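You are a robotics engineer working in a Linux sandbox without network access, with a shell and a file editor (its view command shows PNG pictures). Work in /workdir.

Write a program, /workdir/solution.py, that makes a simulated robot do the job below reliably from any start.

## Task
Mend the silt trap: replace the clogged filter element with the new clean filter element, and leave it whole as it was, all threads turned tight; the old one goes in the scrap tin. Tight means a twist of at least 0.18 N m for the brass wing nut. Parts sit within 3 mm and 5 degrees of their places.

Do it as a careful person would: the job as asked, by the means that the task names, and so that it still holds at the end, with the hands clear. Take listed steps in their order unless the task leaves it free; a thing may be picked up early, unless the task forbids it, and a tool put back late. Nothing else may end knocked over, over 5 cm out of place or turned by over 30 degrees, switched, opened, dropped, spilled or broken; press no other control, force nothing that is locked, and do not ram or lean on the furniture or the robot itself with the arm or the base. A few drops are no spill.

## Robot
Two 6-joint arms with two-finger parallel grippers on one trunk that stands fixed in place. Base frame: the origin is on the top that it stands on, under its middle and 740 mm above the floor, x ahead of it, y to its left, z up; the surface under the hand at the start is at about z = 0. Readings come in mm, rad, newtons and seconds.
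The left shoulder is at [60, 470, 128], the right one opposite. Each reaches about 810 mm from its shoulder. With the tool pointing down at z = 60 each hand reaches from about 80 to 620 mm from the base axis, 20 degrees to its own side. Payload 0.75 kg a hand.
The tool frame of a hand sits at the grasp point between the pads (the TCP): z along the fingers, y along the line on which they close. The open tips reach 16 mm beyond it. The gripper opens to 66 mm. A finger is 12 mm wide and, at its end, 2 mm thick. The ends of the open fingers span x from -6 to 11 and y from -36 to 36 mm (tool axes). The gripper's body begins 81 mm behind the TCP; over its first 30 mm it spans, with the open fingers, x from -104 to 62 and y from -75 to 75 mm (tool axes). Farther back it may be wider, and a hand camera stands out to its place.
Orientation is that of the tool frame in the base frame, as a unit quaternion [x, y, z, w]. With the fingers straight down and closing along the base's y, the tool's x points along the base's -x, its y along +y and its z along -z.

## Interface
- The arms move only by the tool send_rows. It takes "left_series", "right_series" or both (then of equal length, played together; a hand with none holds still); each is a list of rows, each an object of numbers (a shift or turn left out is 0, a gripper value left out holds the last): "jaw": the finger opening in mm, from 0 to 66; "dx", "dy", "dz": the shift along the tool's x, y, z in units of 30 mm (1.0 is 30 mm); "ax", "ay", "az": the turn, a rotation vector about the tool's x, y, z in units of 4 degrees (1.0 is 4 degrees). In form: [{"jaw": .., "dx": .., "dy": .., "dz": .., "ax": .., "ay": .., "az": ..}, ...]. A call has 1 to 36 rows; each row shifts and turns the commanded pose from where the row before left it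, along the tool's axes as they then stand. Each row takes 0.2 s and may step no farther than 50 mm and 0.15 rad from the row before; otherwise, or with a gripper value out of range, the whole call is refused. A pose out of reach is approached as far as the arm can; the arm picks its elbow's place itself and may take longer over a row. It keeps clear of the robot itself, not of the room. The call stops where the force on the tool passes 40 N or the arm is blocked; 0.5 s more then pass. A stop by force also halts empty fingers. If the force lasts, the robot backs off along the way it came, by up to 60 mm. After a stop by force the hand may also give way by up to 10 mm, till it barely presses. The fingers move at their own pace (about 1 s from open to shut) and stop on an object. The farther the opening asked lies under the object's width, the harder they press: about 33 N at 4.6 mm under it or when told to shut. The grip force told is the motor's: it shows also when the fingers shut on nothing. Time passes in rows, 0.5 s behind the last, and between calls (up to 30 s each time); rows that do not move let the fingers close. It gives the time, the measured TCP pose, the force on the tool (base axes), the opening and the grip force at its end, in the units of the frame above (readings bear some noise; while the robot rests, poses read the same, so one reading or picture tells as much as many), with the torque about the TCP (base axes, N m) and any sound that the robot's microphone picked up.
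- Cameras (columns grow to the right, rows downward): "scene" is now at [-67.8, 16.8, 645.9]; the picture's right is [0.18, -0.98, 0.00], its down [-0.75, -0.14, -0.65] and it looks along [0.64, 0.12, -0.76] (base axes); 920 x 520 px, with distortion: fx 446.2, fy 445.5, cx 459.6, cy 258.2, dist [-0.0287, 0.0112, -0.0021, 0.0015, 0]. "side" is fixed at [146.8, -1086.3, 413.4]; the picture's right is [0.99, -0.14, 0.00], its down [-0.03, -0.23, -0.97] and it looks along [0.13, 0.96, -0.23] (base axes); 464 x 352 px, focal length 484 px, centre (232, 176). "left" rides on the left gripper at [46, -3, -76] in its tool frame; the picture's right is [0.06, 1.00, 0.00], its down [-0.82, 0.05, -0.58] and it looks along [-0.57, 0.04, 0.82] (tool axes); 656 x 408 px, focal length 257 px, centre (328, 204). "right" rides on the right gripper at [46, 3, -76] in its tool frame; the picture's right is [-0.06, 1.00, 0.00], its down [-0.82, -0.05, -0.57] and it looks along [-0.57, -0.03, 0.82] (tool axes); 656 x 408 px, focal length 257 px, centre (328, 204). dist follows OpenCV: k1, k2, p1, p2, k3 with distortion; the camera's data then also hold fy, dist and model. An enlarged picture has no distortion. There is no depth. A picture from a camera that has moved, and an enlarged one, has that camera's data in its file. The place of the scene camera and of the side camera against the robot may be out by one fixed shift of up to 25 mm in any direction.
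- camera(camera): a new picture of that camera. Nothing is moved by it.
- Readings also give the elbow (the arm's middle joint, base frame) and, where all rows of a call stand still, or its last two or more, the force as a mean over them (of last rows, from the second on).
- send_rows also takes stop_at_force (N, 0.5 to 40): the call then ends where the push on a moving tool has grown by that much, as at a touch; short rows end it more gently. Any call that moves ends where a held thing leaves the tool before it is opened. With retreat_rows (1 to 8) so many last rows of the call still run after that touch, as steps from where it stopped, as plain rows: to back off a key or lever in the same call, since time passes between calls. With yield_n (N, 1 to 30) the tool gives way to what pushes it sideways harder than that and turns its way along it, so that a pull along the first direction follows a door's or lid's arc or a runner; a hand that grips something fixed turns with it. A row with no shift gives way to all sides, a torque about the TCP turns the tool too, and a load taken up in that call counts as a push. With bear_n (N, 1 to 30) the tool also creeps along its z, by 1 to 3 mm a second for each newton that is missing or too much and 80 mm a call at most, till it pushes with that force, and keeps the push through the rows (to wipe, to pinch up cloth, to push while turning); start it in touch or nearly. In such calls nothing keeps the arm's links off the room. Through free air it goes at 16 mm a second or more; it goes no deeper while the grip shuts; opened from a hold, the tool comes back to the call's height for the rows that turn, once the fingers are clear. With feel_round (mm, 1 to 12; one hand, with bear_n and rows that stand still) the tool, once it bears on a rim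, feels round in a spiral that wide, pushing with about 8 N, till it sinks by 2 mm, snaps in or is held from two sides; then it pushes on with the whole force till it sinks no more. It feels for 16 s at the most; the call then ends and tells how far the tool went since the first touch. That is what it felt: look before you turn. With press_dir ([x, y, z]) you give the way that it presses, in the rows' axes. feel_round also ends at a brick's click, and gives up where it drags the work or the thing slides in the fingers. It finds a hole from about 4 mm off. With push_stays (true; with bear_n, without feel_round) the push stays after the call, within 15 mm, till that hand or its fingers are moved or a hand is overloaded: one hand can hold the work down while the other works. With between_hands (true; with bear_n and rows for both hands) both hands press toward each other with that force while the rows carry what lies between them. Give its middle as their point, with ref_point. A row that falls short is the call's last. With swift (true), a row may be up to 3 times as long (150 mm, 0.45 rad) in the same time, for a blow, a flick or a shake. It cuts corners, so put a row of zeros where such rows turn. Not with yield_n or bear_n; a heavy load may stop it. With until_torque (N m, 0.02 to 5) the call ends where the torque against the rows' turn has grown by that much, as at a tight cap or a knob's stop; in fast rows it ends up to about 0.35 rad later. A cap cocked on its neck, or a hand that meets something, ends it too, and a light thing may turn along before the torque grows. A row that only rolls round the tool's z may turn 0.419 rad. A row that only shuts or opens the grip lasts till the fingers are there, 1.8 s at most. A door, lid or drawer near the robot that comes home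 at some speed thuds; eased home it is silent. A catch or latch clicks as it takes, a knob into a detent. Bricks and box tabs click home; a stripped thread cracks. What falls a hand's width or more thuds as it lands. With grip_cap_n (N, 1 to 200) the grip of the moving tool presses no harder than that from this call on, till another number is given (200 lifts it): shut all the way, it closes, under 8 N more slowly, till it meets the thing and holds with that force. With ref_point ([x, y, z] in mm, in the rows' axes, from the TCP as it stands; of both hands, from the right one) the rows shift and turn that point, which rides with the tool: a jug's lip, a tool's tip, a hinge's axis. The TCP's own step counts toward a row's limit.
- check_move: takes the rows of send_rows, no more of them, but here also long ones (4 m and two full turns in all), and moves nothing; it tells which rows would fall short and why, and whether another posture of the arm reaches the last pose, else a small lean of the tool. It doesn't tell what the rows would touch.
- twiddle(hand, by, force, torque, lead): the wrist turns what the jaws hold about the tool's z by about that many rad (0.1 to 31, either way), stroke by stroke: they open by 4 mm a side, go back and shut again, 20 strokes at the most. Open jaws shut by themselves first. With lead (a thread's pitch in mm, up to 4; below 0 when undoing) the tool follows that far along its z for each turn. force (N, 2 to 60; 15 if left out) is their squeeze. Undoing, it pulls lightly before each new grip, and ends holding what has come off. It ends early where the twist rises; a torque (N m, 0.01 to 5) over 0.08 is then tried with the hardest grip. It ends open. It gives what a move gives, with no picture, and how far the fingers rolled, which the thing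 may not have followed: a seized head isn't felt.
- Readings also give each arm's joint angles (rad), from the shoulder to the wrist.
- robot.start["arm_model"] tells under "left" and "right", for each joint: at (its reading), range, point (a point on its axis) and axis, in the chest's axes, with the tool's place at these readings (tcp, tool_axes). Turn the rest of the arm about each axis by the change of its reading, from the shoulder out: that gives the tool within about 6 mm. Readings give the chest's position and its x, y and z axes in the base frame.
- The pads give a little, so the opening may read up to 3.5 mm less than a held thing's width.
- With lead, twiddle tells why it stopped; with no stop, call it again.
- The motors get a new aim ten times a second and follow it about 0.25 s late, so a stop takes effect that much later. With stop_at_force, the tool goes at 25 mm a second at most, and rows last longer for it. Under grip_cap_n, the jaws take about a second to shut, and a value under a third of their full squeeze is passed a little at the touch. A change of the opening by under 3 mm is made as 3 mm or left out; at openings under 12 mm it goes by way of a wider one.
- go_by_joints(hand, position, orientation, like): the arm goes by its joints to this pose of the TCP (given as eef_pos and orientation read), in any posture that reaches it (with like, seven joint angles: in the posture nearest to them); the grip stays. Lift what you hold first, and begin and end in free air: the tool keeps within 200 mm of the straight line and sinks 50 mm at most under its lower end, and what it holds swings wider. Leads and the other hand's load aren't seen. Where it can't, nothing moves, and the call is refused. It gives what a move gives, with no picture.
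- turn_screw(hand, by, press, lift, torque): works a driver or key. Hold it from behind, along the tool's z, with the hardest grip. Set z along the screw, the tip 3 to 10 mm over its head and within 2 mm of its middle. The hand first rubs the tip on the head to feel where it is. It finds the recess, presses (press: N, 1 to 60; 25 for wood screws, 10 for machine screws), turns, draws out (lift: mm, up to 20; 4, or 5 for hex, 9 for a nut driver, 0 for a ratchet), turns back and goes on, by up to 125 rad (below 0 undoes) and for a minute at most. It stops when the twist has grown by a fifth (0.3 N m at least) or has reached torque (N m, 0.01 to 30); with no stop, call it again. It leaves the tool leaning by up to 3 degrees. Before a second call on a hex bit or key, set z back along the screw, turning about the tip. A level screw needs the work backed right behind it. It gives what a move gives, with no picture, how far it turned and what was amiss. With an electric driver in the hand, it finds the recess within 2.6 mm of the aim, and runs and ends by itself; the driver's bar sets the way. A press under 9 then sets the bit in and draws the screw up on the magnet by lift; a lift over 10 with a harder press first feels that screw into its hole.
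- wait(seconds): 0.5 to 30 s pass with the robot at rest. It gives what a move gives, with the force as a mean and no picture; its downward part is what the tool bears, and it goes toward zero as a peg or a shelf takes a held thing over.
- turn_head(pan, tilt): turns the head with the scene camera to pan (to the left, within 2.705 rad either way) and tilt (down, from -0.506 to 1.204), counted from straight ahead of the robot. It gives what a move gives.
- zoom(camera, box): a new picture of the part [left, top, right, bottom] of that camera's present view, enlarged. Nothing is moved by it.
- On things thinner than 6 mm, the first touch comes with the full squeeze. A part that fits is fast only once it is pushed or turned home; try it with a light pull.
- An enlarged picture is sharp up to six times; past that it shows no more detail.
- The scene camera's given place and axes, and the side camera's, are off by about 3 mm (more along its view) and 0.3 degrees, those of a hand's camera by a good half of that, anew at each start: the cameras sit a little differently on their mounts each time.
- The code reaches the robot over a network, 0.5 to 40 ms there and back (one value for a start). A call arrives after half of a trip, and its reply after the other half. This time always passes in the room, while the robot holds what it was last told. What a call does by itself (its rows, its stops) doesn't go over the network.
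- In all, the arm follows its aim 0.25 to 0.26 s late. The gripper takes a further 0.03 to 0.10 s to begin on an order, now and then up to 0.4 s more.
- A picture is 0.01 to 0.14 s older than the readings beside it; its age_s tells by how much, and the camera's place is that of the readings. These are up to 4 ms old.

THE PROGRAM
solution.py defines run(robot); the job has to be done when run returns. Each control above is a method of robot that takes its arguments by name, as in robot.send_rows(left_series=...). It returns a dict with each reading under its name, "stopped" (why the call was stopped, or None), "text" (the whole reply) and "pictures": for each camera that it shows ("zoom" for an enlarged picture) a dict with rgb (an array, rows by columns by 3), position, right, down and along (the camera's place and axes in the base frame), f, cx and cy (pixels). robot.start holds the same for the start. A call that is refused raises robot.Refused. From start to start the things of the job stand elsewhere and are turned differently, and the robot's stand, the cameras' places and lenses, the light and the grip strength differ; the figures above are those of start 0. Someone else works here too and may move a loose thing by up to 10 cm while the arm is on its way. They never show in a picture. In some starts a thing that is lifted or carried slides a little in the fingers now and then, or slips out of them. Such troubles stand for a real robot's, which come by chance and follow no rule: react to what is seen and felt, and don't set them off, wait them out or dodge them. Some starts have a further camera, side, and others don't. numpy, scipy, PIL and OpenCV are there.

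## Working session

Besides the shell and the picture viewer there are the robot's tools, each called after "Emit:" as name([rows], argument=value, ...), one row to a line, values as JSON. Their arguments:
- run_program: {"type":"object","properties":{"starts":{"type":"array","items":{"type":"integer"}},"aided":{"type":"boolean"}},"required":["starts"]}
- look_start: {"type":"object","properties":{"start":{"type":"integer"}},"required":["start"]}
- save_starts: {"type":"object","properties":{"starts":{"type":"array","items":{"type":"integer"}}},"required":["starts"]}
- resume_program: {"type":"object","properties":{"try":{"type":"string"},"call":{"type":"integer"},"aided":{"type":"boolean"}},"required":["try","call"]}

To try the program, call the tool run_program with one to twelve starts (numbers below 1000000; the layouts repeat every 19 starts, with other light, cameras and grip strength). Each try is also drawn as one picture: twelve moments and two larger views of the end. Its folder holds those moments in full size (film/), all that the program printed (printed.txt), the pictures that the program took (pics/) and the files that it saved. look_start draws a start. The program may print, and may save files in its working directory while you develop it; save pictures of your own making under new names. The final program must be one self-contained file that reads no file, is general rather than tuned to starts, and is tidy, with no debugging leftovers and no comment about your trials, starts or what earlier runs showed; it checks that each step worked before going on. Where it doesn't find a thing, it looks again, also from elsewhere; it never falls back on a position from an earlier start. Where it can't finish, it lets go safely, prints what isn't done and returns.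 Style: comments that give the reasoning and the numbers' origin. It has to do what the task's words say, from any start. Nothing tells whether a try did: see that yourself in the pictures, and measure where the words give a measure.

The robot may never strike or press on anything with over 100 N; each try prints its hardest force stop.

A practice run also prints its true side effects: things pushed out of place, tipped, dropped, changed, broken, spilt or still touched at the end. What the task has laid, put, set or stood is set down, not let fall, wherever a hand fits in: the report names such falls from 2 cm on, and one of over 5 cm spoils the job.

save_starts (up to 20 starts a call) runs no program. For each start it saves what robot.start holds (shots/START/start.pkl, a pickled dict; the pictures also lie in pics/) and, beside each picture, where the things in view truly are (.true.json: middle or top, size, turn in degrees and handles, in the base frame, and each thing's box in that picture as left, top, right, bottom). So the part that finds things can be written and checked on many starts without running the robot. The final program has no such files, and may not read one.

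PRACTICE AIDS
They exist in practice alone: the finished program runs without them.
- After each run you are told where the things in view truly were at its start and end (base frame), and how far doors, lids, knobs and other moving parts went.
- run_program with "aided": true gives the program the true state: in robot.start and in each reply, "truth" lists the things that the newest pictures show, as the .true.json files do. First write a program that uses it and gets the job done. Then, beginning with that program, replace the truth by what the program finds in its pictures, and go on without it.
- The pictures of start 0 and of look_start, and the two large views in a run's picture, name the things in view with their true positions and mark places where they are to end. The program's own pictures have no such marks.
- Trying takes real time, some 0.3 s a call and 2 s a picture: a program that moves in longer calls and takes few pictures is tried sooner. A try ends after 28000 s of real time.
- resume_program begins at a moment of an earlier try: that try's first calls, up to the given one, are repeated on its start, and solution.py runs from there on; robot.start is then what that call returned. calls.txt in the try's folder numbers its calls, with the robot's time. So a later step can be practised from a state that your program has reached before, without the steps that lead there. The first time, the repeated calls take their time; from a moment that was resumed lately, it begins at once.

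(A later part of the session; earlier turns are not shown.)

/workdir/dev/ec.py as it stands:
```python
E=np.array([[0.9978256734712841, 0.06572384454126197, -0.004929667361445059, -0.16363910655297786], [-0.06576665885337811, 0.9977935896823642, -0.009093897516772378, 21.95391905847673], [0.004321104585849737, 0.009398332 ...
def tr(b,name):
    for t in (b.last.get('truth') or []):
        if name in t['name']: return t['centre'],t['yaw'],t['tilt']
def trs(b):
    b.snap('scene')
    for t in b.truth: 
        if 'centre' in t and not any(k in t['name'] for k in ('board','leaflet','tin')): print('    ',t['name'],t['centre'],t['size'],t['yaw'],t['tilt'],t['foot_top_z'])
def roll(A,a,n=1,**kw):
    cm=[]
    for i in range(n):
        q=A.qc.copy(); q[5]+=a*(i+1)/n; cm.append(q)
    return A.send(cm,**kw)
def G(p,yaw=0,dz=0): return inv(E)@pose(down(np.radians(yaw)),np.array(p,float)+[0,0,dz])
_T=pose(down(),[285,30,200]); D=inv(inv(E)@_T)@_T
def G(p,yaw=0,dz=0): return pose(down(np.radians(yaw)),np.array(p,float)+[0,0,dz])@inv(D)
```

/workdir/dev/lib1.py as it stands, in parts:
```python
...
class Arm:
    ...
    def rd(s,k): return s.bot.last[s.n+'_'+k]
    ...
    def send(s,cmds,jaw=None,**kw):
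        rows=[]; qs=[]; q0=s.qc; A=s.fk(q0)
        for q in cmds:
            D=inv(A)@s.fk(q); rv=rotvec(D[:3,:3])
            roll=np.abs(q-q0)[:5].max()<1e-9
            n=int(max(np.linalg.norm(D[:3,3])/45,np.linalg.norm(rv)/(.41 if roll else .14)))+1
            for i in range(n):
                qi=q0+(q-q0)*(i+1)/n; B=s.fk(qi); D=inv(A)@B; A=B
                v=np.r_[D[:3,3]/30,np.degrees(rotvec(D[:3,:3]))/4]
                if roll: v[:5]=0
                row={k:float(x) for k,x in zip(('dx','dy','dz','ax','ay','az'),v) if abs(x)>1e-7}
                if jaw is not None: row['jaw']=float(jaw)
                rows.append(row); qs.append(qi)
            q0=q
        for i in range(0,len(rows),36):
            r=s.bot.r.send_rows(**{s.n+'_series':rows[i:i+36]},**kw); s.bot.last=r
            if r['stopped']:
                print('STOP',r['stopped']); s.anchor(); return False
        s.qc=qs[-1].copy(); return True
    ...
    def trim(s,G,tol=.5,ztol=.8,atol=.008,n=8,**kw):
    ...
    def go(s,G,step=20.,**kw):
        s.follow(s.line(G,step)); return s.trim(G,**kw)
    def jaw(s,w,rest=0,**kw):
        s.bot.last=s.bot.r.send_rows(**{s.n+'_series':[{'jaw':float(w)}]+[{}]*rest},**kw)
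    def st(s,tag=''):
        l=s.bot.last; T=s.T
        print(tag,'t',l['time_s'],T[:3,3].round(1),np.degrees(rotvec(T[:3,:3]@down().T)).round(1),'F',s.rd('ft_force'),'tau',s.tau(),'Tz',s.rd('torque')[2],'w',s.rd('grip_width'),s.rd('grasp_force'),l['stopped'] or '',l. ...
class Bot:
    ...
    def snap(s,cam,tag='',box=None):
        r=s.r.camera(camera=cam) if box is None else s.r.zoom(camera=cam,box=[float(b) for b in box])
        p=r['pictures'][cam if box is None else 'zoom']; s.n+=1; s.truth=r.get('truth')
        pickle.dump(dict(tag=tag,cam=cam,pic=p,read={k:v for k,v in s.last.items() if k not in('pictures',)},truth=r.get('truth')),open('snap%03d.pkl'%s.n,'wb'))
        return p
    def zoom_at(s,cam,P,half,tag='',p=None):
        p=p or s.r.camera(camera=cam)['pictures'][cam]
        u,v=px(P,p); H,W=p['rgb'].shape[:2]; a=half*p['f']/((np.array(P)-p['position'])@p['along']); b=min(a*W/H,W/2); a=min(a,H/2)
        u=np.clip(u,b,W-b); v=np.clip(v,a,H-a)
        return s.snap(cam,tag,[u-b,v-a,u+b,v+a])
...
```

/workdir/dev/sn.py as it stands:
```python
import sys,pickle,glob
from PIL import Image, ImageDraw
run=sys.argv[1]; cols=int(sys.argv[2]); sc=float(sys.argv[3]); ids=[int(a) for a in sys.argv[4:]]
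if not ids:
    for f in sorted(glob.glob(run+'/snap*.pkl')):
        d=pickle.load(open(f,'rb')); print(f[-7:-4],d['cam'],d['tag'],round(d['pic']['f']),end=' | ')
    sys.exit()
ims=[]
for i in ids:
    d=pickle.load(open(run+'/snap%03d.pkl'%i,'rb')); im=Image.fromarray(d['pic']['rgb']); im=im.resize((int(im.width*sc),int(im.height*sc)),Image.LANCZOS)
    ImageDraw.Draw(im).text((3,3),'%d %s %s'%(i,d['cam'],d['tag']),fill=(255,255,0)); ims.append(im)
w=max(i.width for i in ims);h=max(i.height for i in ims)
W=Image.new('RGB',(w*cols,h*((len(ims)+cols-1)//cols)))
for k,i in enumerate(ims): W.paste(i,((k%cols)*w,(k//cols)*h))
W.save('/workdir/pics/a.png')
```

View /workdir/pics/a.png

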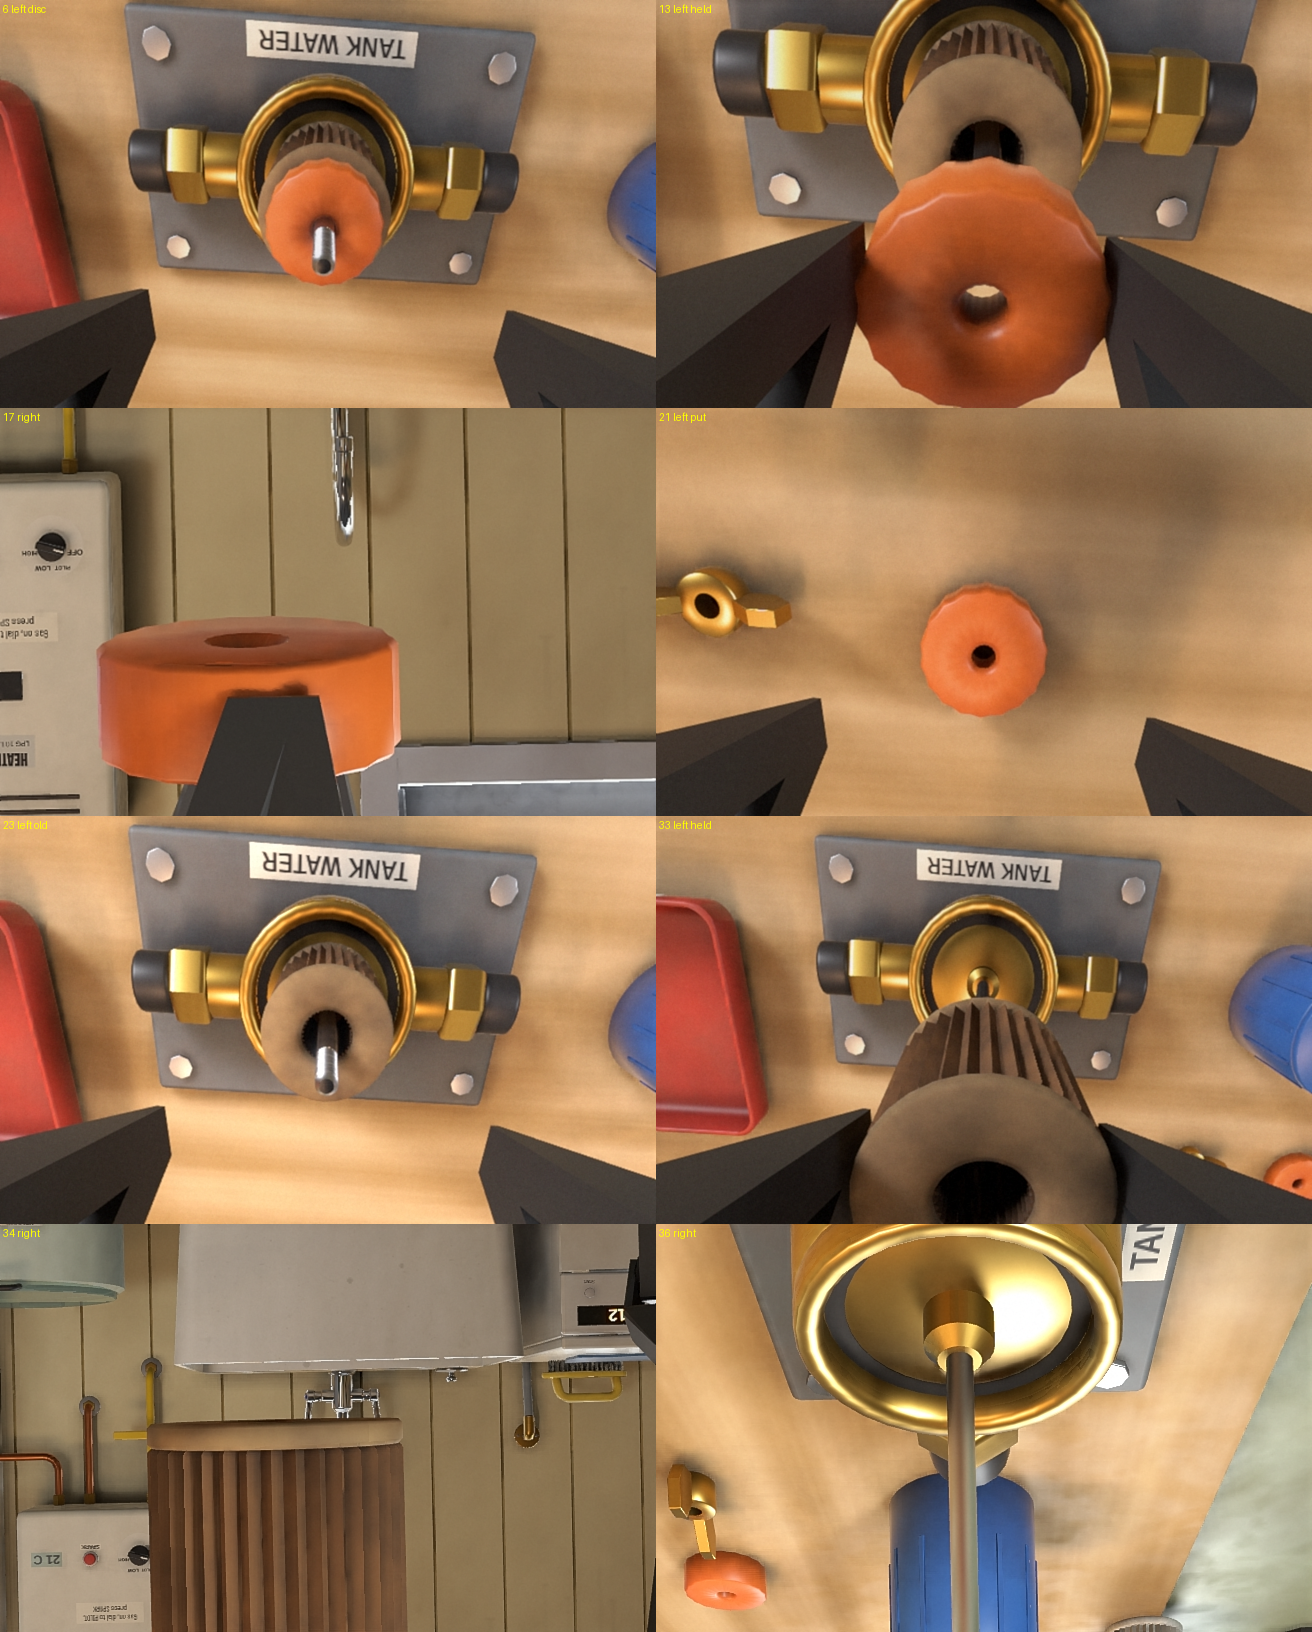

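```bash
cd /workdir && tail -1 runs/011_start0/calls.txt; cat > dev/e10.py <<'EOF'
def run(robot):
    b=Bot(robot); L=b.L; R=b.Rr; C=np.array([285,30,0.])
    def put(P,z0,name,w=62):
        L.go(G(P,0,230),n=0); L.go(G(P,0,z0+15))
        for z in (z0+6,z0+2,z0): L.go(G(P,0,z),step=2,n=2)
        L.st('put'); L.jaw(w); L.go(G(P,0,z0+50),step=5,n=0); L.go(G(P,0,200),n=0)
    def pick(P,z0,name,yaw=0):
        L.jaw(66); L.go(G(P,yaw,200),n=0); L.go(G(P,yaw,z0+60)); b.snap('left',name,[164,0,492,204]); L.go(G(P,yaw,z0),step=5); L.jaw(0,grip_cap_n=25); L.st('shut')
        L.go(G(P,yaw,z0+30),step=5,n=0); L.go(G(P,0,250),n=0)
    def down_to(zs,name):
        for z in zs:
            L.go(G(C,0,z),step=3,n=2); L.st('ins %g'%z); print('      ',tr(b,name))
    put([400,330,0],58,'old')
    pick([197,343,0],58,'clean')
    L.go(G(C,0,215)); b.snap('left','clean',[164,0,492,280]);trs(b)
    down_to([190,130,115,108,102,98],'clean'); L.jaw(60); L.go(G(C,0,200),step=8,n=0); trs(b)
    pick([400,249,0],23,'disc')
    L.go(G(C,0,185)); b.snap('left','disc',[200,60,456,220]);trs(b)
    down_to([170,165,160,150,130,124,121],'disc'); L.jaw(60); L.go(G(C,0,200),step=8,n=0); trs(b)
    pick([291,200,0],82,'bowl')
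    L.go(G(C,0,240)); b.snap('left','bowl');trs(b)
    down_to([215,190,160,150,145,140,135,128,124,122],'bowl'); L.jaw(66); L.go(G(C,0,200),step=8,n=0); trs(b)
    pick([391,174,0],27,'nut')
    L.go(G(C,0,185)); b.snap('left','nut',[228,70,428,195]);trs(b)
    down_to([174,170,166,160,156,154],'nut'); b.snap('left','nut',[228,90,428,215])
EOF
cat dev/lib1.py dev/ec.py dev/e10.py > solution.py
```

```text
526 578.6 s zoom
```

Emit:
resume_program(try="runs/011_start0", call=526, aided=true)

```text
start 0: the program ran to its end; ended at 875 s after 204 calls; force stops 0; side effects: sf nut is still touched; picture: runs/012_start0/film.png
truly, at the start (base frame, mm): clean filter element middle [197.0, 343.0, 38.0], turned -175.0 degrees; silt trap bowl middle [285.0, 30.0, 90.0], turned -90.0 degrees; brass wing nut middle [285.0, 30.0, 141.0], turned -90.0 degrees; scrap tin top [320.0, -160.0, 13.0], turned -90.0 degrees; silt trap head middle [285.0, 30.0, 80.0], turned -90.0 degrees; scrap tin middle [320.0, -160.0, 24.0], turned -90.0 degrees; silt trap board middle [340.0, 50.0, 5.0], turned -90.0 degrees; silt trap leaflet middle [680.0, 80.0, 133.0], turned -85.0 degrees
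truly, at the end (base frame, mm): clean filter element middle [286.0, 29.0, 78.0], turned -175.0 degrees; pressure disc middle [286.0, 30.0, 114.0], turned -90.0 degrees; silt trap bowl middle [285.0, 31.0, 90.0], turned -90.0 degrees; brass wing nut middle [285.0, 30.0, 147.0], turned -90.0 degrees; clogged filter element middle [401.0, 329.0, 38.0], turned -90.0 degrees; scrap tin top [320.0, -160.0, 13.0], turned -90.0 degrees; silt trap head middle [285.0, 30.0, 80.0], turned -90.0 degrees; silt trap board middle [340.0, 50.0, 5.0], turned -90.0 degrees; scrap tin middle [320.0, -160.0, 24.0], turned -90.0 degrees; silt trap leaflet middle [680.0, 80.0, 133.0], turned -85.0 degrees
[6.3, -11.0, 1.8] tau [ 0.31 -1.88  0.74  0.08 -0.25 -0.02] Tz 0.02 w 57.2 22.6  
       ([285.0, 30.0, 91.0], -90.0, 0)
ins 122 t 813.2 [284.8  29.1 126.2] [-0.7  0.1  3.8] F [-0.2, -1.2, -2.1] tau [-0.36 -1.12 -0.48  0.03  0.11  0.  ] Tz 0.0 w 57.2 22.8  
       ([285.0, 31.0, 90.0], -90.0, 0)
     clean filter element [286.0, 29.0, 78.0] [43.0, 43.0, 58.0] -175.0 0 [49.0, 107.0]
     pressure disc [286.0, 30.0, 114.0] [36.0, 36.0, 13.0] -90.0 0 [107.0, 120.0]
     silt trap bowl [285.0, 31.0, 90.0] [58.0, 58.0, 82.0] -90.0 0 [49.0, 131.0]
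     brass wing nut [391.0, 174.0, 19.0] [44.0, 17.0, 20.0] -91.0 0 [9.0, 29.0]
     clogged filter element [401.0, 329.0, 38.0] [43.0, 43.0, 58.0] -90.0 0 [9.0, 67.0]
     silt trap head [285.0, 30.0, 80.0] [170.0, 110.0, 142.0] -90.0 0 [9.0, 151.0]
shut t 837.6 [391.3 172.8  32.1] [-0.4  0.4  3.7] F [-1.2, 1.8, -0.1] tau [-0.11  0.05  0.61 -0.1   0.26 -0.04] Tz 0.04 w 42.7 22.2  
     clean filter element [286.0, 29.0, 78.0] [43.0, 43.0, 58.0] -175.0 0 [49.0, 107.0]
     pressure disc [286.0, 30.0, 114.0] [36.0, 36.0, 13.0] -90.0 0 [107.0, 120.0]
     silt trap bowl [285.0, 31.0, 90.0] [58.0, 58.0, 82.0] -90.0 0 [49.0, 131.0]
     brass wing nut [285.0, 29.0, 178.0] [44.0, 17.0, 20.0] -91.0 1 [168.0, 188.0]
     clogged filter element [401.0, 329.0, 38.0] [43.0, 43.0, 58.0] -90.0 0 [9.0, 67.0]
     silt trap head [285.0, 30.0, 80.0] [170.0, 110.0, 142.0] -90.0 0 [9.0, 151.0]
ins 174 t 859.5 [285.1  28.5 176.4] [-0.1  0.1  3.6] F [3.0, -6.6, 1.5] tau [-0.18 -1.17  0.24  0.09 -0.11  0.01] Tz -0.01 w 42.7 22.6  
       ([286.0, 30.0, 164.0], -91.0, 1)
ins 170 t 863.0 [284.1  28.7 174.6] [-0.3  0.4  3.7] F [-1.0, 1.5, -1.1] tau [-0.1   0.06 -0.15 -0.04  0.16  0.  ] Tz 0.0 w 42.7 22.8  
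       ([285.0, 30.0, 162.0], -90.0, 0)
ins 166 t 864.3 [284.7  29.  169.8] [-0.5  0.2  3.7] F [-5.1, 9.8, -7.1] tau [-0.04 -0.49 -1.73 -0.03  0.34  0.01] Tz -0.01 w 42.7 22.5  
       ([285.0, 30.0, 157.0], -90.0, 1)
ins 160 t 867.9 [284.5  29.  163.1] [-0.4  0.1  3.7] F [-3.4, 6.8, -7.8] tau [ 0.02 -1.63 -1.92 -0.02  0.44  0.01] Tz -0.01 w 42.7 23.2  
       ([285.0, 30.0, 150.0], -90.0, 1)
ins 156 t 871.3 [284.7  28.2 160.9] [-0.5  0.3  3.9] F [0.8, -1.6, 0.2] tau [ 0.03 -0.24  0.14 -0.05  0.08 -0.04] Tz 0.04 w 42.7 22.8  
       ([285.0, 29.0, 148.0], -90.0, 1)
ins 154 t 874.9 [284.8  28.2 160. ] [-0.6 -0.   3.8] F [-0.1, 0.0, -1.7] tau [-0.01 -0.31  0.01 -0.22  0.52 -0.03] Tz 0.03 w 42.7 22.5  
       ([285.0, 30.0, 147.0], -90.0, 0)
```

```bash
cd /workdir && tail -1 runs/012_start0/calls.txt; cat > dev/e11.py <<'EOF'
def run(robot):
    b=Bot(robot); L=b.L; R=b.Rr; C=np.array([285,30,0.])
    z=155
    for k in range(11):
        roll(L,-np.pi); L.st('turned'); t=tr(b,'nut'); print(k+1,t)
        L.jaw(56); roll(L,np.pi); z-=.5
        L.trim(G(C,0,z),ztol=1.2,tol=.7,n=3)
        L.jaw(0,grip_cap_n=25); L.st('shut')
EOF
cat dev/lib1.py dev/ec.py dev/e11.py > solution.py
```

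```text
730 874.9 s zoom
```

Emit:
resume_program(try="runs/012_start0", call=730, aided=true)

```text
start 0: the program ran to its end; ended at 969 s after 64 calls; force stops 0; side effects: sf nut is still touched; picture: runs/013_start0/film.png
truly, at the start (base frame, mm): clean filter element middle [197.0, 343.0, 38.0], turned -175.0 degrees; silt trap bowl middle [285.0, 30.0, 90.0], turned -90.0 degrees; brass wing nut middle [285.0, 30.0, 141.0], turned -90.0 degrees; scrap tin top [320.0, -160.0, 13.0], turned -90.0 degrees; silt trap head middle [285.0, 30.0, 80.0], turned -90.0 degrees; scrap tin middle [320.0, -160.0, 24.0], turned -90.0 degrees; silt trap board middle [340.0, 50.0, 5.0], turned -90.0 degrees; silt trap leaflet middle [680.0, 80.0, 133.0], turned -85.0 degrees
truly, at the end (base frame, mm): clean filter element middle [286.0, 29.0, 78.0], turned -175.0 degrees; pressure disc middle [286.0, 30.0, 114.0], turned -90.0 degrees; silt trap bowl middle [285.0, 31.0, 90.0], turned -90.0 degrees; brass wing nut middle [285.0, 30.0, 142.0], turned 91.0 degrees; clogged filter element middle [401.0, 329.0, 38.0], turned -90.0 degrees; scrap tin top [320.0, -160.0, 13.0], turned -90.0 degrees; silt trap head middle [285.0, 30.0, 80.0], turned -90.0 degrees; silt trap board middle [340.0, 50.0, 5.0], turned -90.0 degrees; scrap tin middle [320.0, -160.0, 24.0], turned -90.0 degrees; silt trap leaflet middle [680.0, 80.0, 133.0], turned -85.0 degrees
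 Tz -0.01 w 42.7 22.7  
turned t 904.6 [284.1  28.3 156.8] [  -0.3   -1.1 -175.5] F [-2.6, 3.1, 0.1] tau [-0.43  1.18  0.22 -0.04  0.23 -0.02] Tz 0.02 w 42.7 22.9  
4 ([285.0, 30.0, 145.0], -90.0, 0)
shut t 912.4 [284.9  28.4 158.8] [-0.8  0.2  3.8] F [-6.2, 10.5, -5.2] tau [-0.24 -0.65  0.42  0.1   0.32  0.01] Tz -0.01 w 42.7 22.5  
turned t 914.5 [284.   28.1 158.5] [  -0.5   -1.  -175.5] F [2.7, -4.5, 2.5] tau [ 0.26 -0.11  0.64 -0.03 -0.14 -0.09] Tz 0.09 w 42.7 22.2  
5 ([285.0, 30.0, 145.0], 90.0, 0)
shut t 920.0 [285.6  28.5 157.9] [-0.8 -0.1  3.6] F [3.6, -7.9, 2.3] tau [ 0.01 -0.65  0.56  0.04 -0.3  -0.01] Tz 0.01 w 42.7 22.2  
turned t 922.1 [283.1  28.2 157.4] [  -0.5   -0.9 -175.5] F [0.6, -2.5, 2.9] tau [-0.25  0.99  1.02 -0.07  0.13 -0.05] Tz 0.05 w 42.7 22.4  
6 ([285.0, 30.0, 144.0], -90.0, 0)
shut t 927.8 [284.9  28.2 156.5] [-0.8 -0.1  3.8] F [2.8, -8.1, 2.3] tau [ 0.01 -1.06 -0.08  0.1  -0.34 -0.04] Tz 0.04 w 42.7 22.5  
turned t 929.9 [284.   28.2 155.9] [  -0.3   -1.  -175.6] F [3.2, -5.1, 1.1] tau [ 0.29 -0.92  0.29 -0.03 -0.09 -0.03] Tz 0.03 w 42.7 22.6  
7 ([285.0, 30.0, 144.0], 90.0, 0)
shut t 935.7 [284.7  28.4 156.4] [-0.7 -0.1  3.8] F [2.6, -7.0, 2.0] tau [-0.1  -1.08  0.44  0.05 -0.39  0.02] Tz -0.02 w 42.7 21.9  
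turned t 937.9 [284.3  28.3 156. ] [  -0.    -1.  -175.5] F [4.7, -8.2, 4.4] tau [ 0.29 -0.37  1.02 -0.04 -0.39 -0.06] Tz 0.06 w 42.7 22.2  
8 ([285.0, 30.0, 143.0], -89.0, 0)
shut t 943.3 [285.   28.4 154.5] [-0.4 -0.   3.8] F [4.2, -7.5, 2.5] tau [-0.07 -0.85  0.55  0.06 -0.35  0.03] Tz -0.03 w 42.7 22.4  
turned t 945.4 [283.9  28.3 154.2] [  -0.1   -0.6 -175.5] F [1.2, -1.9, -0.2] tau [ 0.16 -0.2   0.37 -0.02  0.41 -0.06] Tz 0.06 w 42.7 22.0  
9 ([285.0, 30.0, 143.0], 91.0, 0)
shut t 951.8 [285.2  28.5 155. ] [-0.6  0.1  3.9] F [4.2, -8.0, 3.4] tau [ 0.05 -1.3  -0.02  0.11 -0.5  -0.02] Tz 0.02 w 42.7 22.2  
turned t 953.9 [283.7  28.2 154.8] [  -0.4   -0.7 -175.7] F [-0.1, -1.4, 1.2] tau [-0.33  0.58  0.63  0.04  0.26 -0.03] Tz 0.03 w 42.7 22.2  
10 ([285.0, 30.0, 142.0], -89.0, 0)
shut t 959.6 [284.5  28.3 155.4] [-0.6  0.1  3.6] F [3.7, -8.0, 2.6] tau [ 0.11 -1.24 -0.15  0.1  -0.48 -0.01] Tz 0.01 w 42.7 22.9  
turned t 961.7 [284.3  28.4 154.8] [  -0.4   -0.8 -175.3] F [4.8, -7.3, 2.9] tau [ 0.51 -1.05  0.44  0.08 -0.52 -0.04] Tz 0.04 w 42.7 23.2  
11 ([285.0, 30.0, 142.0], 91.0, 0)
shut t 969.5 [284.7  28.4 153.6] [-0.6 -0.   3.8] F [1.4, -1.1, 0.5] tau [-0.28 -0.57 -0.1   0.11 -0.07  0.  ] Tz 0.0 w 42.7 22.4
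```

```bash
cd /workdir && tail -1 runs/013_start0/calls.txt; cat > dev/e12.py <<'EOF'
def run(robot):
    b=Bot(robot); L=b.L; R=b.Rr; C=np.array([285,30,0.])
    def fine(n,a):
        for i in range(n):
            q=L.qc.copy(); q[5]+=a
            L.send([q,q,q,q]); print('qc %.3f q %.3f lag %.3f Tz %.2f w %.1f'%(L.qc[5],L.q[5],L.qc[5]-L.q[5],L.rd('torque')[2],L.rd('grip_width')),tr(b,'nut'),tr(b,'bowl'),b.last['text'][:0], [k for k in b.last if 'sound' in k or 'heard' in k])
            if abs(L.rd('torque')[2])>.6: break
    roll(L,-2.6)
    fine(60,-.04)
    print(b.last['text'])
EOF
cat dev/lib1.py dev/ec.py dev/e12.py > solution.py
```

```text
794 969.5 s send_rows
```

Emit:
resume_program(try="runs/013_start0", call=794, aided=true)

```text
start 0: the program ran to its end; ended at 1051 s after 61 calls; force stops 0; side effects: sf nut is still touched; picture: runs/014_start0/film.png
truly, at the start (base frame, mm): clean filter element middle [197.0, 343.0, 38.0], turned -175.0 degrees; silt trap bowl middle [285.0, 30.0, 90.0], turned -90.0 degrees; brass wing nut middle [285.0, 30.0, 141.0], turned -90.0 degrees; scrap tin top [320.0, -160.0, 13.0], turned -90.0 degrees; silt trap head middle [285.0, 30.0, 80.0], turned -90.0 degrees; scrap tin middle [320.0, -160.0, 24.0], turned -90.0 degrees; silt trap board middle [340.0, 50.0, 5.0], turned -90.0 degrees; silt trap leaflet middle [680.0, 80.0, 133.0], turned -85.0 degrees
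truly, at the end (base frame, mm): silt trap bowl middle [286.0, 33.0, 90.0], turned -89.0 degrees; brass wing nut middle [286.0, 31.0, 141.0], turned -105.0 degrees; clogged filter element middle [400.0, 329.0, 38.0], turned -90.0 degrees; scrap tin top [320.0, -160.0, 13.0], turned -90.0 degrees; silt trap head middle [286.0, 31.0, 80.0], turned -89.0 degrees; silt trap board middle [340.0, 50.0, 5.0], turned -90.0 degrees; scrap tin middle [320.0, -160.0, 24.0], turned -90.0 degrees; silt trap leaflet middle [680.0, 80.0, 133.0], turned -85.0 degrees
[]
qc -3.325 q -3.033 lag -0.292 Tz 0.17 w 24.3 ([287.0, 31.0, 141.0], -110.0, 0) ([286.0, 32.0, 90.0], -89.0, 0)  []
qc -3.365 q -3.033 lag -0.332 Tz 0.14 w 23.5 ([287.0, 31.0, 141.0], -109.0, 0) ([286.0, 32.0, 90.0], -89.0, 0)  []
qc -3.405 q -3.033 lag -0.372 Tz 0.18 w 23.5 ([287.0, 31.0, 141.0], -109.0, 0) ([286.0, 32.0, 90.0], -89.0, 0)  []
qc -3.445 q -3.033 lag -0.412 Tz 0.14 w 23.2 ([287.0, 31.0, 141.0], -108.0, 0) ([286.0, 32.0, 90.0], -89.0, 0)  []
qc -3.485 q -3.033 lag -0.452 Tz 0.15 w 23.2 ([286.0, 31.0, 141.0], -108.0, 0) ([286.0, 32.0, 90.0], -89.0, 0)  []
qc -3.525 q -3.033 lag -0.492 Tz 0.16 w 23.0 ([286.0, 31.0, 141.0], -108.0, 0) ([286.0, 32.0, 90.0], -89.0, 0)  []
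qc -3.565 q -3.033 lag -0.532 Tz 0.16 w 22.7 ([286.0, 31.0, 141.0], -107.0, 0) ([286.0, 32.0, 90.0], -89.0, 0)  []
qc -3.605 q -3.033 lag -0.572 Tz 0.17 w 22.7 ([286.0, 31.0, 141.0], -107.0, 0) ([286.0, 32.0, 90.0], -89.0, 0)  []
qc -3.645 q -3.033 lag -0.612 Tz 0.13 w 22.4 ([286.0, 31.0, 141.0], -107.0, 0) ([286.0, 32.0, 90.0], -89.0, 0)  []
qc -3.685 q -3.033 lag -0.652 Tz 0.13 w 22.1 ([286.0, 31.0, 141.0], -106.0, 0) ([286.0, 32.0, 90.0], -89.0, 0)  []
qc -3.725 q -3.033 lag -0.692 Tz 0.16 w 21.9 ([286.0, 31.0, 141.0], -105.0, 0) ([286.0, 32.0, 90.0], -89.0, 0)  []
qc -3.765 q -3.033 lag -0.732 Tz 0.13 w 21.9 ([286.0, 31.0, 141.0], -105.0, 0) ([286.0, 33.0, 90.0], -89.0, 0)  []
qc -3.805 q -3.033 lag -0.772 Tz 0.18 w 21.6 ([286.0, 31.0, 141.0], -105.0, 0) ([286.0, 33.0, 90.0], -89.0, 0)  []
qc -3.845 q -3.033 lag -0.812 Tz 0.22 w 21.6 ([286.0, 31.0, 141.0], -105.0, 0) ([286.0, 33.0, 90.0], -89.0, 0)  []
time_s: 1051.3
left_eef_pos: [282.3, 21.7, 153.9]
left_orientation: [0.868, -0.494, 0.037, -0.02]
left_ft_force: [15.7, -10.7, 5.3]
left_mean force: [15.96, -11.21, 6.48]
left_torque: [0.23, 0.15, 0.22]
left_grip_width: 21.6
left_grasp_force: 23.0
left_joint angles: [1.141, 0.487, 0.0, 1.126, -0.077, 1.492, -3.033]
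left_elbow: [140.1, 294.9, 365.1]
right_eef_pos: [285.1, -95.0, 191.9]
right_orientation: [0.622, -0.619, -0.337, -0.34]
right_ft_force: [0.2, 0.5, -0.9]
right_mean force: [-0.01, 0.0, -0.21]
right_torque: [-0.01, -0.01, -0.01]
right_grip_width: 65.9
right_grasp_force: 0.0
right_joint angles: [0.745, -0.079, 0.0, 2.103, 1.203, 0.721, -1.634]
right_elbow: [85.9, -445.9, 432.0]
left joints allow a turn about the tool's z of: [0.0, -6.109]
chest position: [0.1, -0.0, 127.9]
chest axes: [[1.0, 0.0, 0.0], [0.0, 1.0, 0.0], [0.0, 0.0, 1.0]]
head pan, tilt: [0.18, 0.862]
```

```bash
cd /workdir && head -48 runs/014_start0/printed.txt | cut -c1-130
```

```text
qc -1.477 q -1.468 lag -0.009 Tz 0.05 w 42.7 ([285.0, 30.0, 141.0], -60.0, 0) ([285.0, 31.0, 90.0], -90.0, 0)  []
qc -1.517 q -1.513 lag -0.004 Tz 0.04 w 42.7 ([285.0, 30.0, 141.0], -63.0, 0) ([285.0, 31.0, 90.0], -90.0, 0)  []
qc -1.557 q -1.550 lag -0.007 Tz 0.06 w 42.7 ([285.0, 30.0, 141.0], -65.0, 0) ([285.0, 31.0, 90.0], -90.0, 0)  []
qc -1.597 q -1.593 lag -0.004 Tz 0.05 w 42.7 ([285.0, 30.0, 141.0], -67.0, 0) ([285.0, 31.0, 90.0], -90.0, 0)  []
qc -1.637 q -1.627 lag -0.010 Tz 0.09 w 42.7 ([285.0, 30.0, 141.0], -69.0, 0) ([285.0, 31.0, 90.0], -90.0, 0)  []
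qc -1.677 q -1.670 lag -0.007 Tz 0.07 w 42.7 ([285.0, 30.0, 141.0], -72.0, 0) ([285.0, 31.0, 90.0], -90.0, 0)  []
qc -1.717 q -1.710 lag -0.007 Tz 0.06 w 42.7 ([285.0, 30.0, 141.0], -74.0, 0) ([285.0, 31.0, 90.0], -90.0, 0)  []
qc -1.757 q -1.749 lag -0.008 Tz 0.06 w 42.7 ([285.0, 30.0, 141.0], -76.0, 0) ([285.0, 31.0, 90.0], -90.0, 0)  []
qc -1.797 q -1.789 lag -0.008 Tz 0.09 w 42.7 ([285.0, 30.0, 141.0], -79.0, 0) ([285.0, 31.0, 90.0], -90.0, 0)  []
qc -1.837 q -1.834 lag -0.003 Tz 0.04 w 42.7 ([285.0, 30.0, 141.0], -81.0, 0) ([285.0, 31.0, 90.0], -90.0, 0)  []
qc -1.877 q -1.866 lag -0.011 Tz 0.07 w 42.7 ([285.0, 30.0, 141.0], -83.0, 0) ([285.0, 31.0, 90.0], -90.0, 0)  []
qc -1.917 q -1.911 lag -0.006 Tz 0.04 w 42.7 ([285.0, 30.0, 141.0], -85.0, 0) ([285.0, 31.0, 90.0], -90.0, 0)  []
qc -1.957 q -1.950 lag -0.007 Tz 0.09 w 42.7 ([285.0, 30.0, 141.0], -88.0, 0) ([285.0, 31.0, 90.0], -90.0, 0)  []
qc -1.997 q -1.986 lag -0.011 Tz 0.07 w 42.7 ([285.0, 30.0, 141.0], -90.0, 0) ([285.0, 31.0, 90.0], -90.0, 0)  []
qc -2.037 q -2.025 lag -0.012 Tz 0.08 w 42.7 ([285.0, 30.0, 141.0], -92.0, 0) ([285.0, 31.0, 90.0], -90.0, 0)  []
qc -2.077 q -2.068 lag -0.009 Tz 0.08 w 42.7 ([285.0, 30.0, 141.0], -94.0, 0) ([285.0, 31.0, 90.0], -90.0, 0)  []
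qc -2.117 q -2.105 lag -0.012 Tz 0.12 w 42.7 ([285.0, 30.0, 141.0], -97.0, 0) ([285.0, 31.0, 90.0], -90.0, 0)  []
qc -2.157 q -2.145 lag -0.012 Tz 0.16 w 42.7 ([285.0, 30.0, 141.0], -99.0, 0) ([285.0, 31.0, 90.0], -90.0, 0)  []
qc -2.197 q -2.182 lag -0.015 Tz 0.17 w 42.7 ([285.0, 30.0, 141.0], -101.0, 0) ([285.0, 31.0, 90.0], -90.0, 0)  []
qc -2.237 q -2.227 lag -0.010 Tz 0.15 w 42.7 ([285.0, 30.0, 141.0], -104.0, 0) ([285.0, 31.0, 90.0], -90.0, 0)  []
qc -2.277 q -2.257 lag -0.020 Tz 0.16 w 42.7 ([285.0, 30.0, 141.0], -105.0, 0) ([285.0, 31.0, 90.0], -90.0, 0)  []
qc -2.317 q -2.300 lag -0.017 Tz 0.16 w 42.7 ([285.0, 30.0, 141.0], -108.0, 0) ([285.0, 31.0, 90.0], -90.0, 0)  []
qc -2.357 q -2.337 lag -0.020 Tz 0.23 w 42.7 ([285.0, 30.0, 141.0], -110.0, 0) ([285.0, 31.0, 90.0], -90.0, 0)  []
qc -2.397 q -2.375 lag -0.022 Tz 0.23 w 42.7 ([285.0, 30.0, 141.0], -112.0, 0) ([285.0, 31.0, 90.0], -90.0, 0)  []
qc -2.437 q -2.409 lag -0.028 Tz 0.22 w 42.7 ([285.0, 30.0, 141.0], -114.0, 0) ([285.0, 31.0, 90.0], -90.0, 0)  []
qc -2.477 q -2.449 lag -0.028 Tz 0.32 w 42.7 ([285.0, 30.0, 141.0], -116.0, 0) ([285.0, 31.0, 90.0], -90.0, 0)  []
qc -2.517 q -2.487 lag -0.030 Tz 0.33 w 42.7 ([286.0, 30.0, 141.0], -118.0, 0) ([285.0, 31.0, 90.0], -90.0, 0)  []
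qc -2.557 q -2.525 lag -0.032 Tz 0.30 w 42.7 ([286.0, 30.0, 141.0], -119.0, 0) ([285.0, 31.0, 90.0], -90.0, 0)  []
qc -2.597 q -2.571 lag -0.026 Tz 0.31 w 42.7 ([286.0, 30.0, 141.0], -120.0, 0) ([285.0, 31.0, 90.0], -90.0, 0)  []
qc -2.637 q -2.616 lag -0.021 Tz 0.31 w 42.7 ([286.0, 30.0, 141.0], -120.0, 0) ([285.0, 31.0, 90.0], -90.0, 0)  []
qc -2.677 q -2.648 lag -0.029 Tz 0.31 w 42.4 ([286.0, 30.0, 141.0], -120.0, 0) ([285.0, 31.0, 90.0], -90.0, 0)  []
qc -2.717 q -2.700 lag -0.017 Tz 0.21 w 42.4 ([286.0, 30.0, 141.0], -121.0, 0) ([285.0, 31.0, 90.0], -90.0, 0)  []
qc -2.757 q -2.740 lag -0.017 Tz 0.15 w 41.6 ([286.0, 30.0, 141.0], -121.0, 0) ([285.0, 31.0, 90.0], -90.0, 0)  []
qc -2.797 q -2.810 lag 0.013 Tz -0.22 w 40.5 ([286.0, 30.0, 141.0], -120.0, 0) ([285.0, 31.0, 90.0], -90.0, 0)  []
qc -2.837 q -2.836 lag -0.001 Tz 0.01 w 40.0 ([286.0, 30.0, 141.0], -120.0, 0) ([285.0, 31.0, 90.0], -90.0, 0)  []
STOP stopped in row 4 (left hand): the held thing left the tool; the commanded pose is now the measured one
qc -2.885 q -2.883 lag -0.002 Tz 0.06 w 27.3 ([287.0, 31.0, 141.0], -115.0, 0) ([287.0, 32.0, 90.0], -89.0, 0)  []
qc -2.925 q -2.923 lag -0.002 Tz 0.09 w 27.0 ([287.0, 31.0, 141.0], -115.0, 0) ([287.0, 32.0, 90.0], -89.0, 0)  []
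qc -2.965 q -2.964 lag -0.001 Tz 0.01 w 26.7 ([287.0, 31.0, 141.0], -115.0, 0) ([287.0, 32.0, 90.0], -89.0, 0)  []
qc -3.005 q -3.004 lag -0.001 Tz 0.01 w 26.5 ([287.0, 31.0, 141.0], -115.0, 0) ([287.0, 32.0, 90.0], -89.0, 0)  []
qc -3.045 q -3.033 lag -0.012 Tz 0.11 w 26.2 ([287.0, 31.0, 141.0], -115.0, 0) ([287.0, 32.0, 90.0], -89.0, 0)  []
qc -3.085 q -3.033 lag -0.052 Tz 0.21 w 26.2 ([287.0, 31.0, 141.0], -115.0, 0) ([287.0, 32.0, 90.0], -89.0, 0)  []
qc -3.125 q -3.033 lag -0.092 Tz 0.23 w 26.2 ([287.0, 31.0, 141.0], -115.0, 0) ([287.0, 32.0, 90.0], -89.0, 0)  []
qc -3.165 q -3.033 lag -0.132 Tz 0.19 w 26.2 ([287.0, 31.0, 141.0], -115.0, 0) ([287.0, 32.0, 90.0], -89.0, 0)  []
qc -3.205 q -3.033 lag -0.172 Tz 0.22 w 26.2 ([287.0, 31.0, 141.0], -115.0, 0) ([287.0, 32.0, 90.0], -89.0, 0)  []
qc -3.245 q -3.033 lag -0.212 Tz 0.17 w 26.2 ([287.0, 31.0, 141.0], -115.0, 0) ([287.0, 32.0, 90.0], -89.0, 0)  []
qc -3.285 q -3.033 lag -0.252 Tz 0.16 w 25.7 ([287.0, 31.0, 141.0], -114.0, 0) ([286.0, 32.0, 90.0], -89.0, 0)  []
qc -3.325 q -3.033 lag -0.292 Tz 0.17 w 24.3 ([287.0, 31.0, 141.0], -110.0, 0) ([286.0, 32.0, 90.0], -89.0, 0)  []
```

```bash
cd /workdir && cat > dev/e13.py <<'EOF'
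def run(robot):
    b=Bot(robot); L=b.L; R=b.Rr; C=np.array([285,30,0.])
    L.jaw(58); L.go(G(C,0,175),step=5,n=0); print(tr(b,'nut'))
    L.go(G(C,90,175)); L.jaw(27,grip_cap_n=200); L.go(G(C,90,147),step=4); L.st('in'); print(tr(b,'nut')); b.snap('left','clutch',[228,90,428,215]); b.zoom_at('right',C+[0,0,145],35)
    sg=-1
    for k in range(3):
        a=5.2
        n=13
        ok=roll(L,-a,n,until_torque=.1); L.st('turned'); print(k,tr(b,'nut'),L.q[5])
        b.snap('left','clutch',[228,90,428,215])
        if not ok: break
        L.send([L.qc+[0,0,0,0,0,.5]]); L.jaw(58); roll(L,a-.5); L.jaw(27)
EOF
cat dev/lib1.py dev/ec.py dev/e13.py > solution.py
```

```text
(no output)
```

Emit:
resume_program(try="runs/012_start0", call=730, aided=true)

```text
start 0: the program crashed; ended at 895 s after 16 calls; force stops 0; side effects: none; picture: runs/015_start0/film.png
truly, at the start (base frame, mm): clean filter element middle [197.0, 343.0, 38.0], turned -175.0 degrees; silt trap bowl middle [285.0, 30.0, 90.0], turned -90.0 degrees; brass wing nut middle [285.0, 30.0, 141.0], turned -90.0 degrees; scrap tin top [320.0, -160.0, 13.0], turned -90.0 degrees; silt trap head middle [285.0, 30.0, 80.0], turned -90.0 degrees; scrap tin middle [320.0, -160.0, 24.0], turned -90.0 degrees; silt trap board middle [340.0, 50.0, 5.0], turned -90.0 degrees; silt trap leaflet middle [680.0, 80.0, 133.0], turned -85.0 degrees
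truly, at the end (base frame, mm): silt trap bowl middle [285.0, 31.0, 90.0], turned -90.0 degrees; brass wing nut middle [285.0, 30.0, 146.0], turned 20.0 degrees; clogged filter element middle [401.0, 329.0, 38.0], turned -90.0 degrees; scrap tin top [320.0, -160.0, 13.0], turned -90.0 degrees; silt trap head middle [285.0, 30.0, 80.0], turned -90.0 degrees; silt trap board middle [340.0, 50.0, 5.0], turned -90.0 degrees; scrap tin middle [320.0, -160.0, 24.0], turned -90.0 degrees; silt trap leaflet middle [680.0, 80.0, 133.0], turned -85.0 degrees
([285.0, 30.0, 147.0], -90.0, 0)
in t 889.4 [285.9  30.2 151.1] [-0.4 -0.1 93.6] F [6.5, -10.7, 3.2] tau [ 0.47 -1.55  0.78  0.04 -0.35 -0.02] Tz 0.02 w 26.7 0.1  
([285.0, 30.0, 147.0], -90.0, 0)
turned t 892.6 [284.5  29.4 150.9] [ -0.6   0.2 156.3] F [2.6, -5.8, 1.8] tau [-0.07 -0.63  0.53 -0.1  -0.1  -0.08] Tz 0.08 w 26.7 0.1  
0 ([285.0, 30.0, 146.0], 20.0, 0) -2.453999957272936
Traceback (most recent call last):
  File "solution.py", line 184, in run
    L.send([L.qc+[0,0,0,0,0,.5]]); L.jaw(58); roll(L,a-.5); L.jaw(27)
                                              ~~~~^^^^^^^^
  File "solution.py", line 169, in roll
    return A.send(cm,**kw)
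           ~~~~~~^^^^^^^^^
  File "solution.py", line 70, in send
    r=s.bot.r.send_rows(**{s.n+'_series':rows[i:i+36]},**kw); s.bot.last=r
Refused: row 1 steps farther than a row can; nothing moved
```

```bash
cd /workdir && sed -i 's|n=int(max(np.linalg.norm(D\[:3,3\])/45,np.linalg.norm(rv)/(.41 if roll else .14)))+1|n=int(max(np.linalg.norm(D[:3,3])/45,max(np.linalg.norm(rv),np.abs(q-q0).max())/(.41 if roll else .14)))+1|' dev/lib1.py && cat > dev/e13.py <<'EOF'
def run(robot):
    b=Bot(robot); L=b.L; R=b.Rr; C=np.array([285,30,0.])
    L.jaw(58); L.go(G(C,0,175),step=5,n=0); print(tr(b,'nut'))
    L.go(G(C,90,175)); L.jaw(27,grip_cap_n=200); L.go(G(C,90,146),step=4); L.st('in'); print(tr(b,'nut')); b.snap('left','clutch',[228,90,428,215]); b.zoom_at('right',C+[0,0,145],35)
    for k in range(12):
        a=5.2
        n=13 if k<5 else 36
        ok=roll(L,-a,n,until_torque=.1); L.st('turned'); print(k,tr(b,'nut'),L.q[5],L.qc[5])
        if not ok: break
        L.send([L.qc+[0,0,0,0,0,.3]]); L.jaw(58); roll(L,a-.3); L.trim(G(C,90,146-.7*k),n=2)
        t=tr(b,'nut'); d=(t[1]-90+90)%180-90
        d=(t[1]-90)%180-90; print('   rel',d)
        # fingers lie along yaw+90; wings along t[1]; turn so that the fingers are 45 degrees before the wings
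        w=(t[1]+45-180)%180
        if w>0: w-=180
        roll(L,np.radians(w)); L.jaw(27); roll(L,0); a0=L.qc[5]
        ok=roll(L,-2.5-a0,int((a0+2.5)/(.4 if k<4 else .14))+1,until_torque=.1); L.st('turned'); print(k,tr(b,'nut'),L.q[5],L.qc[5])
        if not ok: break
        L.send([L.qc+[0,0,0,0,0,.3]]); L.jaw(58); roll(L,2.7-L.qc[5]); 
        t=tr(b,'nut'); w=(t[1]+45-180)%180
        if w>0: w-=180
        roll(L,np.radians(w)); L.jaw(27); break
    for k in range(12):
        if not ok: break
        a0=L.qc[5]
        ok=roll(L,-2.5-a0,min(36,int((a0+2.5)/.14)+1),until_torque=.1); L.st('turned'); print(k,tr(b,'nut'),L.q[5],L.qc[5])
        if not ok: break
        L.send([L.qc+[0,0,0,0,0,.3]]); L.jaw(58); roll(L,2.7-L.qc[5]);  t=tr(b,'nut'); L.trim(G(C,90,t[0][2]+1),n=2)
        w=(t[1]+45-180)%180
        if w>0: w-=180
        roll(L,np.radians(w)); L.jaw(27)
    b.snap('left','clutch',[228,90,428,215]); b.zoom_at('right',C+[0,0,145],35)
EOF
cat dev/lib1.py dev/ec.py dev/e13.py > solution.py
```

```text
(no output)
```

Emit:
resume_program(try="runs/012_start0", call=730, aided=true)

```text
start 0: the program ran to its end; ended at 1063 s after 101 calls; force stops 0; side effects: sf nut is still touched; picture: runs/016_start0/film.png
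truly, at the start (base frame, mm): clean filter element middle [197.0, 343.0, 38.0], turned -175.0 degrees; silt trap bowl middle [285.0, 30.0, 90.0], turned -90.0 degrees; brass wing nut middle [285.0, 30.0, 141.0], turned -90.0 degrees; scrap tin top [320.0, -160.0, 13.0], turned -90.0 degrees; silt trap head middle [285.0, 30.0, 80.0], turned -90.0 degrees; scrap tin middle [320.0, -160.0, 24.0], turned -90.0 degrees; silt trap board middle [340.0, 50.0, 5.0], turned -90.0 degrees; silt trap leaflet middle [680.0, 80.0, 133.0], turned -85.0 degrees
truly, at the end (base frame, mm): silt trap bowl middle [285.0, 31.0, 90.0], turned -90.0 degrees; brass wing nut middle [286.0, 30.0, 141.0], turned -108.0 degrees; clogged filter element middle [401.0, 329.0, 38.0], turned -90.0 degrees; scrap tin top [320.0, -160.0, 13.0], turned -90.0 degrees; silt trap head middle [286.0, 30.0, 80.0], turned -90.0 degrees; silt trap board middle [340.0, 50.0, 5.0], turned -90.0 degrees; scrap tin middle [320.0, -160.0, 24.0], turned -90.0 degrees; silt trap leaflet middle [680.0, 80.0, 133.0], turned -85.0 degrees
44260554371
   rel 19.0
turned t 904.6 [284.5  28.8 151.5] [ -1.2   0.4 154.4] F [0.6, -1.7, 0.0] tau [-0.04 -0.45 -0.02 -0.08 -0.05 -0.07] Tz 0.07 w 26.7 0.7  
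0 ([285.0, 30.0, 146.0], -162.0, 0) -2.48499997865134 -2.5
turned t 920.3 [284.3  29.  151.6] [ -1.1   0.6 154.2] F [-3.1, 4.5, -2.4] tau [-0.31  0.37 -0.46  0.05  0.34 -0.05] Tz 0.05 w 26.7 0.3  
0 ([285.0, 30.0, 145.0], 18.0, 0) -2.489000034584145 -2.4999999999999996
turned t 935.2 [284.3  28.7 150.7] [ -0.9  -0.  154.1] F [-1.8, 0.5, -1.6] tau [-0.63 -0.37 -0.36  0.07  0.14 -0.05] Tz 0.05 w 26.7 0.0  
1 ([285.0, 30.0, 145.0], -163.0, 0) -2.4890000693342142 -2.5
turned t 950.4 [285.4  28.6 151.2] [ -0.9   0.5 154.2] F [-0.2, -1.6, 0.1] tau [-0.38 -0.24  0.06 -0.1   0.01 -0.07] Tz 0.07 w 26.7 0.0  
2 ([285.0, 30.0, 144.0], 17.0, 0) -2.4910000341023615 -2.5000000000000004
turned t 968.4 [284.8  28.7 151.2] [ -1.1   0.3 154.1] F [0.3, -1.3, 0.4] tau [-0.13 -0.19  0.04 -0.09 -0.1  -0.03] Tz 0.03 w 26.7 0.4  
3 ([285.0, 30.0, 144.0], -163.0, 0) -2.4909999779541585 -2.5
turned t 983.7 [284.8  29.  150.4] [ -1.4   0.  154.3] F [0.8, -1.3, 0.1] tau [ 0.11 -0.36 -0.02 -0.11 -0.08 -0.05] Tz 0.05 w 26.7 0.5  
4 ([285.0, 30.0, 143.0], 18.0, 0) -2.4850000429005235 -2.4999999999999996
turned t 1001.4 [284.2  29.3 149.5] [ -1.    0.4 154.6] F [0.6, -1.7, 0.7] tau [-0.02 -0.12  0.17 -0.09 -0.07 -0.09] Tz 0.09 w 26.7 0.1  
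5 ([285.0, 30.0, 143.0], -161.0, 0) -2.4820000307607857 -2.5
turned t 1018.9 [284.7  29.1 149.7] [ -1.4   0.2 154.2] F [3.0, -8.5, 4.8] tau [-0.51  0.15  1.35  0.06 -0.24 -0.05] Tz 0.05 w 26.7 0.7  
6 ([286.0, 30.0, 142.0], 18.0, 0) -2.487000035484819 -2.5000000000000004
turned t 1033.9 [284.3  28.8 148.3] [ -0.8  -0.2 154.5] F [-2.0, 1.6, -1.9] tau [-0.48 -0.21 -0.39  0.08  0.22 -0.05] Tz 0.05 w 26.7 0.1  
7 ([286.0, 30.0, 142.0], -162.0, 0) -2.482000076825434 -2.5
turned t 1048.9 [284.6  28.9 148.6] [ -0.8  -0.  154.7] F [0.6, -4.9, 1.3] tau [-0.8  -0.4   0.45 -0.01 -0.01 -0.03] Tz 0.03 w 26.7 0.1  
8 ([286.0, 30.0, 141.0], 18.0, 0) -2.4799999589723805 -2.5
STOP stopped in row 18 (left hand): the torque grew by the amount asked; the commanded pose is now the measured one
turned t 1063.3 [283.1  28.2 146.4] [   0.3   -0.6 -152.7] F [3.6, -7.4, 2.7] tau [-0.09 -0.83  0.6  -0.03 -0.36  0.03] Tz -0.03 w 26.7 0.0 stopped in row 18 (left hand): the torque grew by the amount asked; the commanded pose is now the measured one 
9 ([286.0, 30.0, 141.0], -108.0, 0) -1.562000050662773 -1.5612282411106717
```

```bash
cd /workdir && tail -1 runs/016_start0/calls.txt; cat > dev/e14.py <<'EOF'
def run(robot):
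    b=Bot(robot); L=b.L; R=b.Rr; C=np.array([285,30,0.])
    for i in range(34):
        q=L.qc.copy(); q[5]-=.04
        L.send([q,q,q]); print('qc %.3f q %.3f lag %.3f Tz %.2f w %.1f'%(L.qc[5],L.q[5],L.qc[5]-L.q[5],L.rd('torque')[2],L.rd('grip_width')),L.rd('mean force'),L.rd('grasp_force'),tr(b,'nut'),tr(b,'head'),[l for l in b.last['text'].split('\n') if not l.startswith(('left','right','chest','head','time'))])
EOF
cat dev/lib1.py dev/ec.py dev/e14.py > solution.py; python3 dev/sn.py runs/016_start0 2 1 1 2 3 4
```

```text
831 1063.3 s zoom
```

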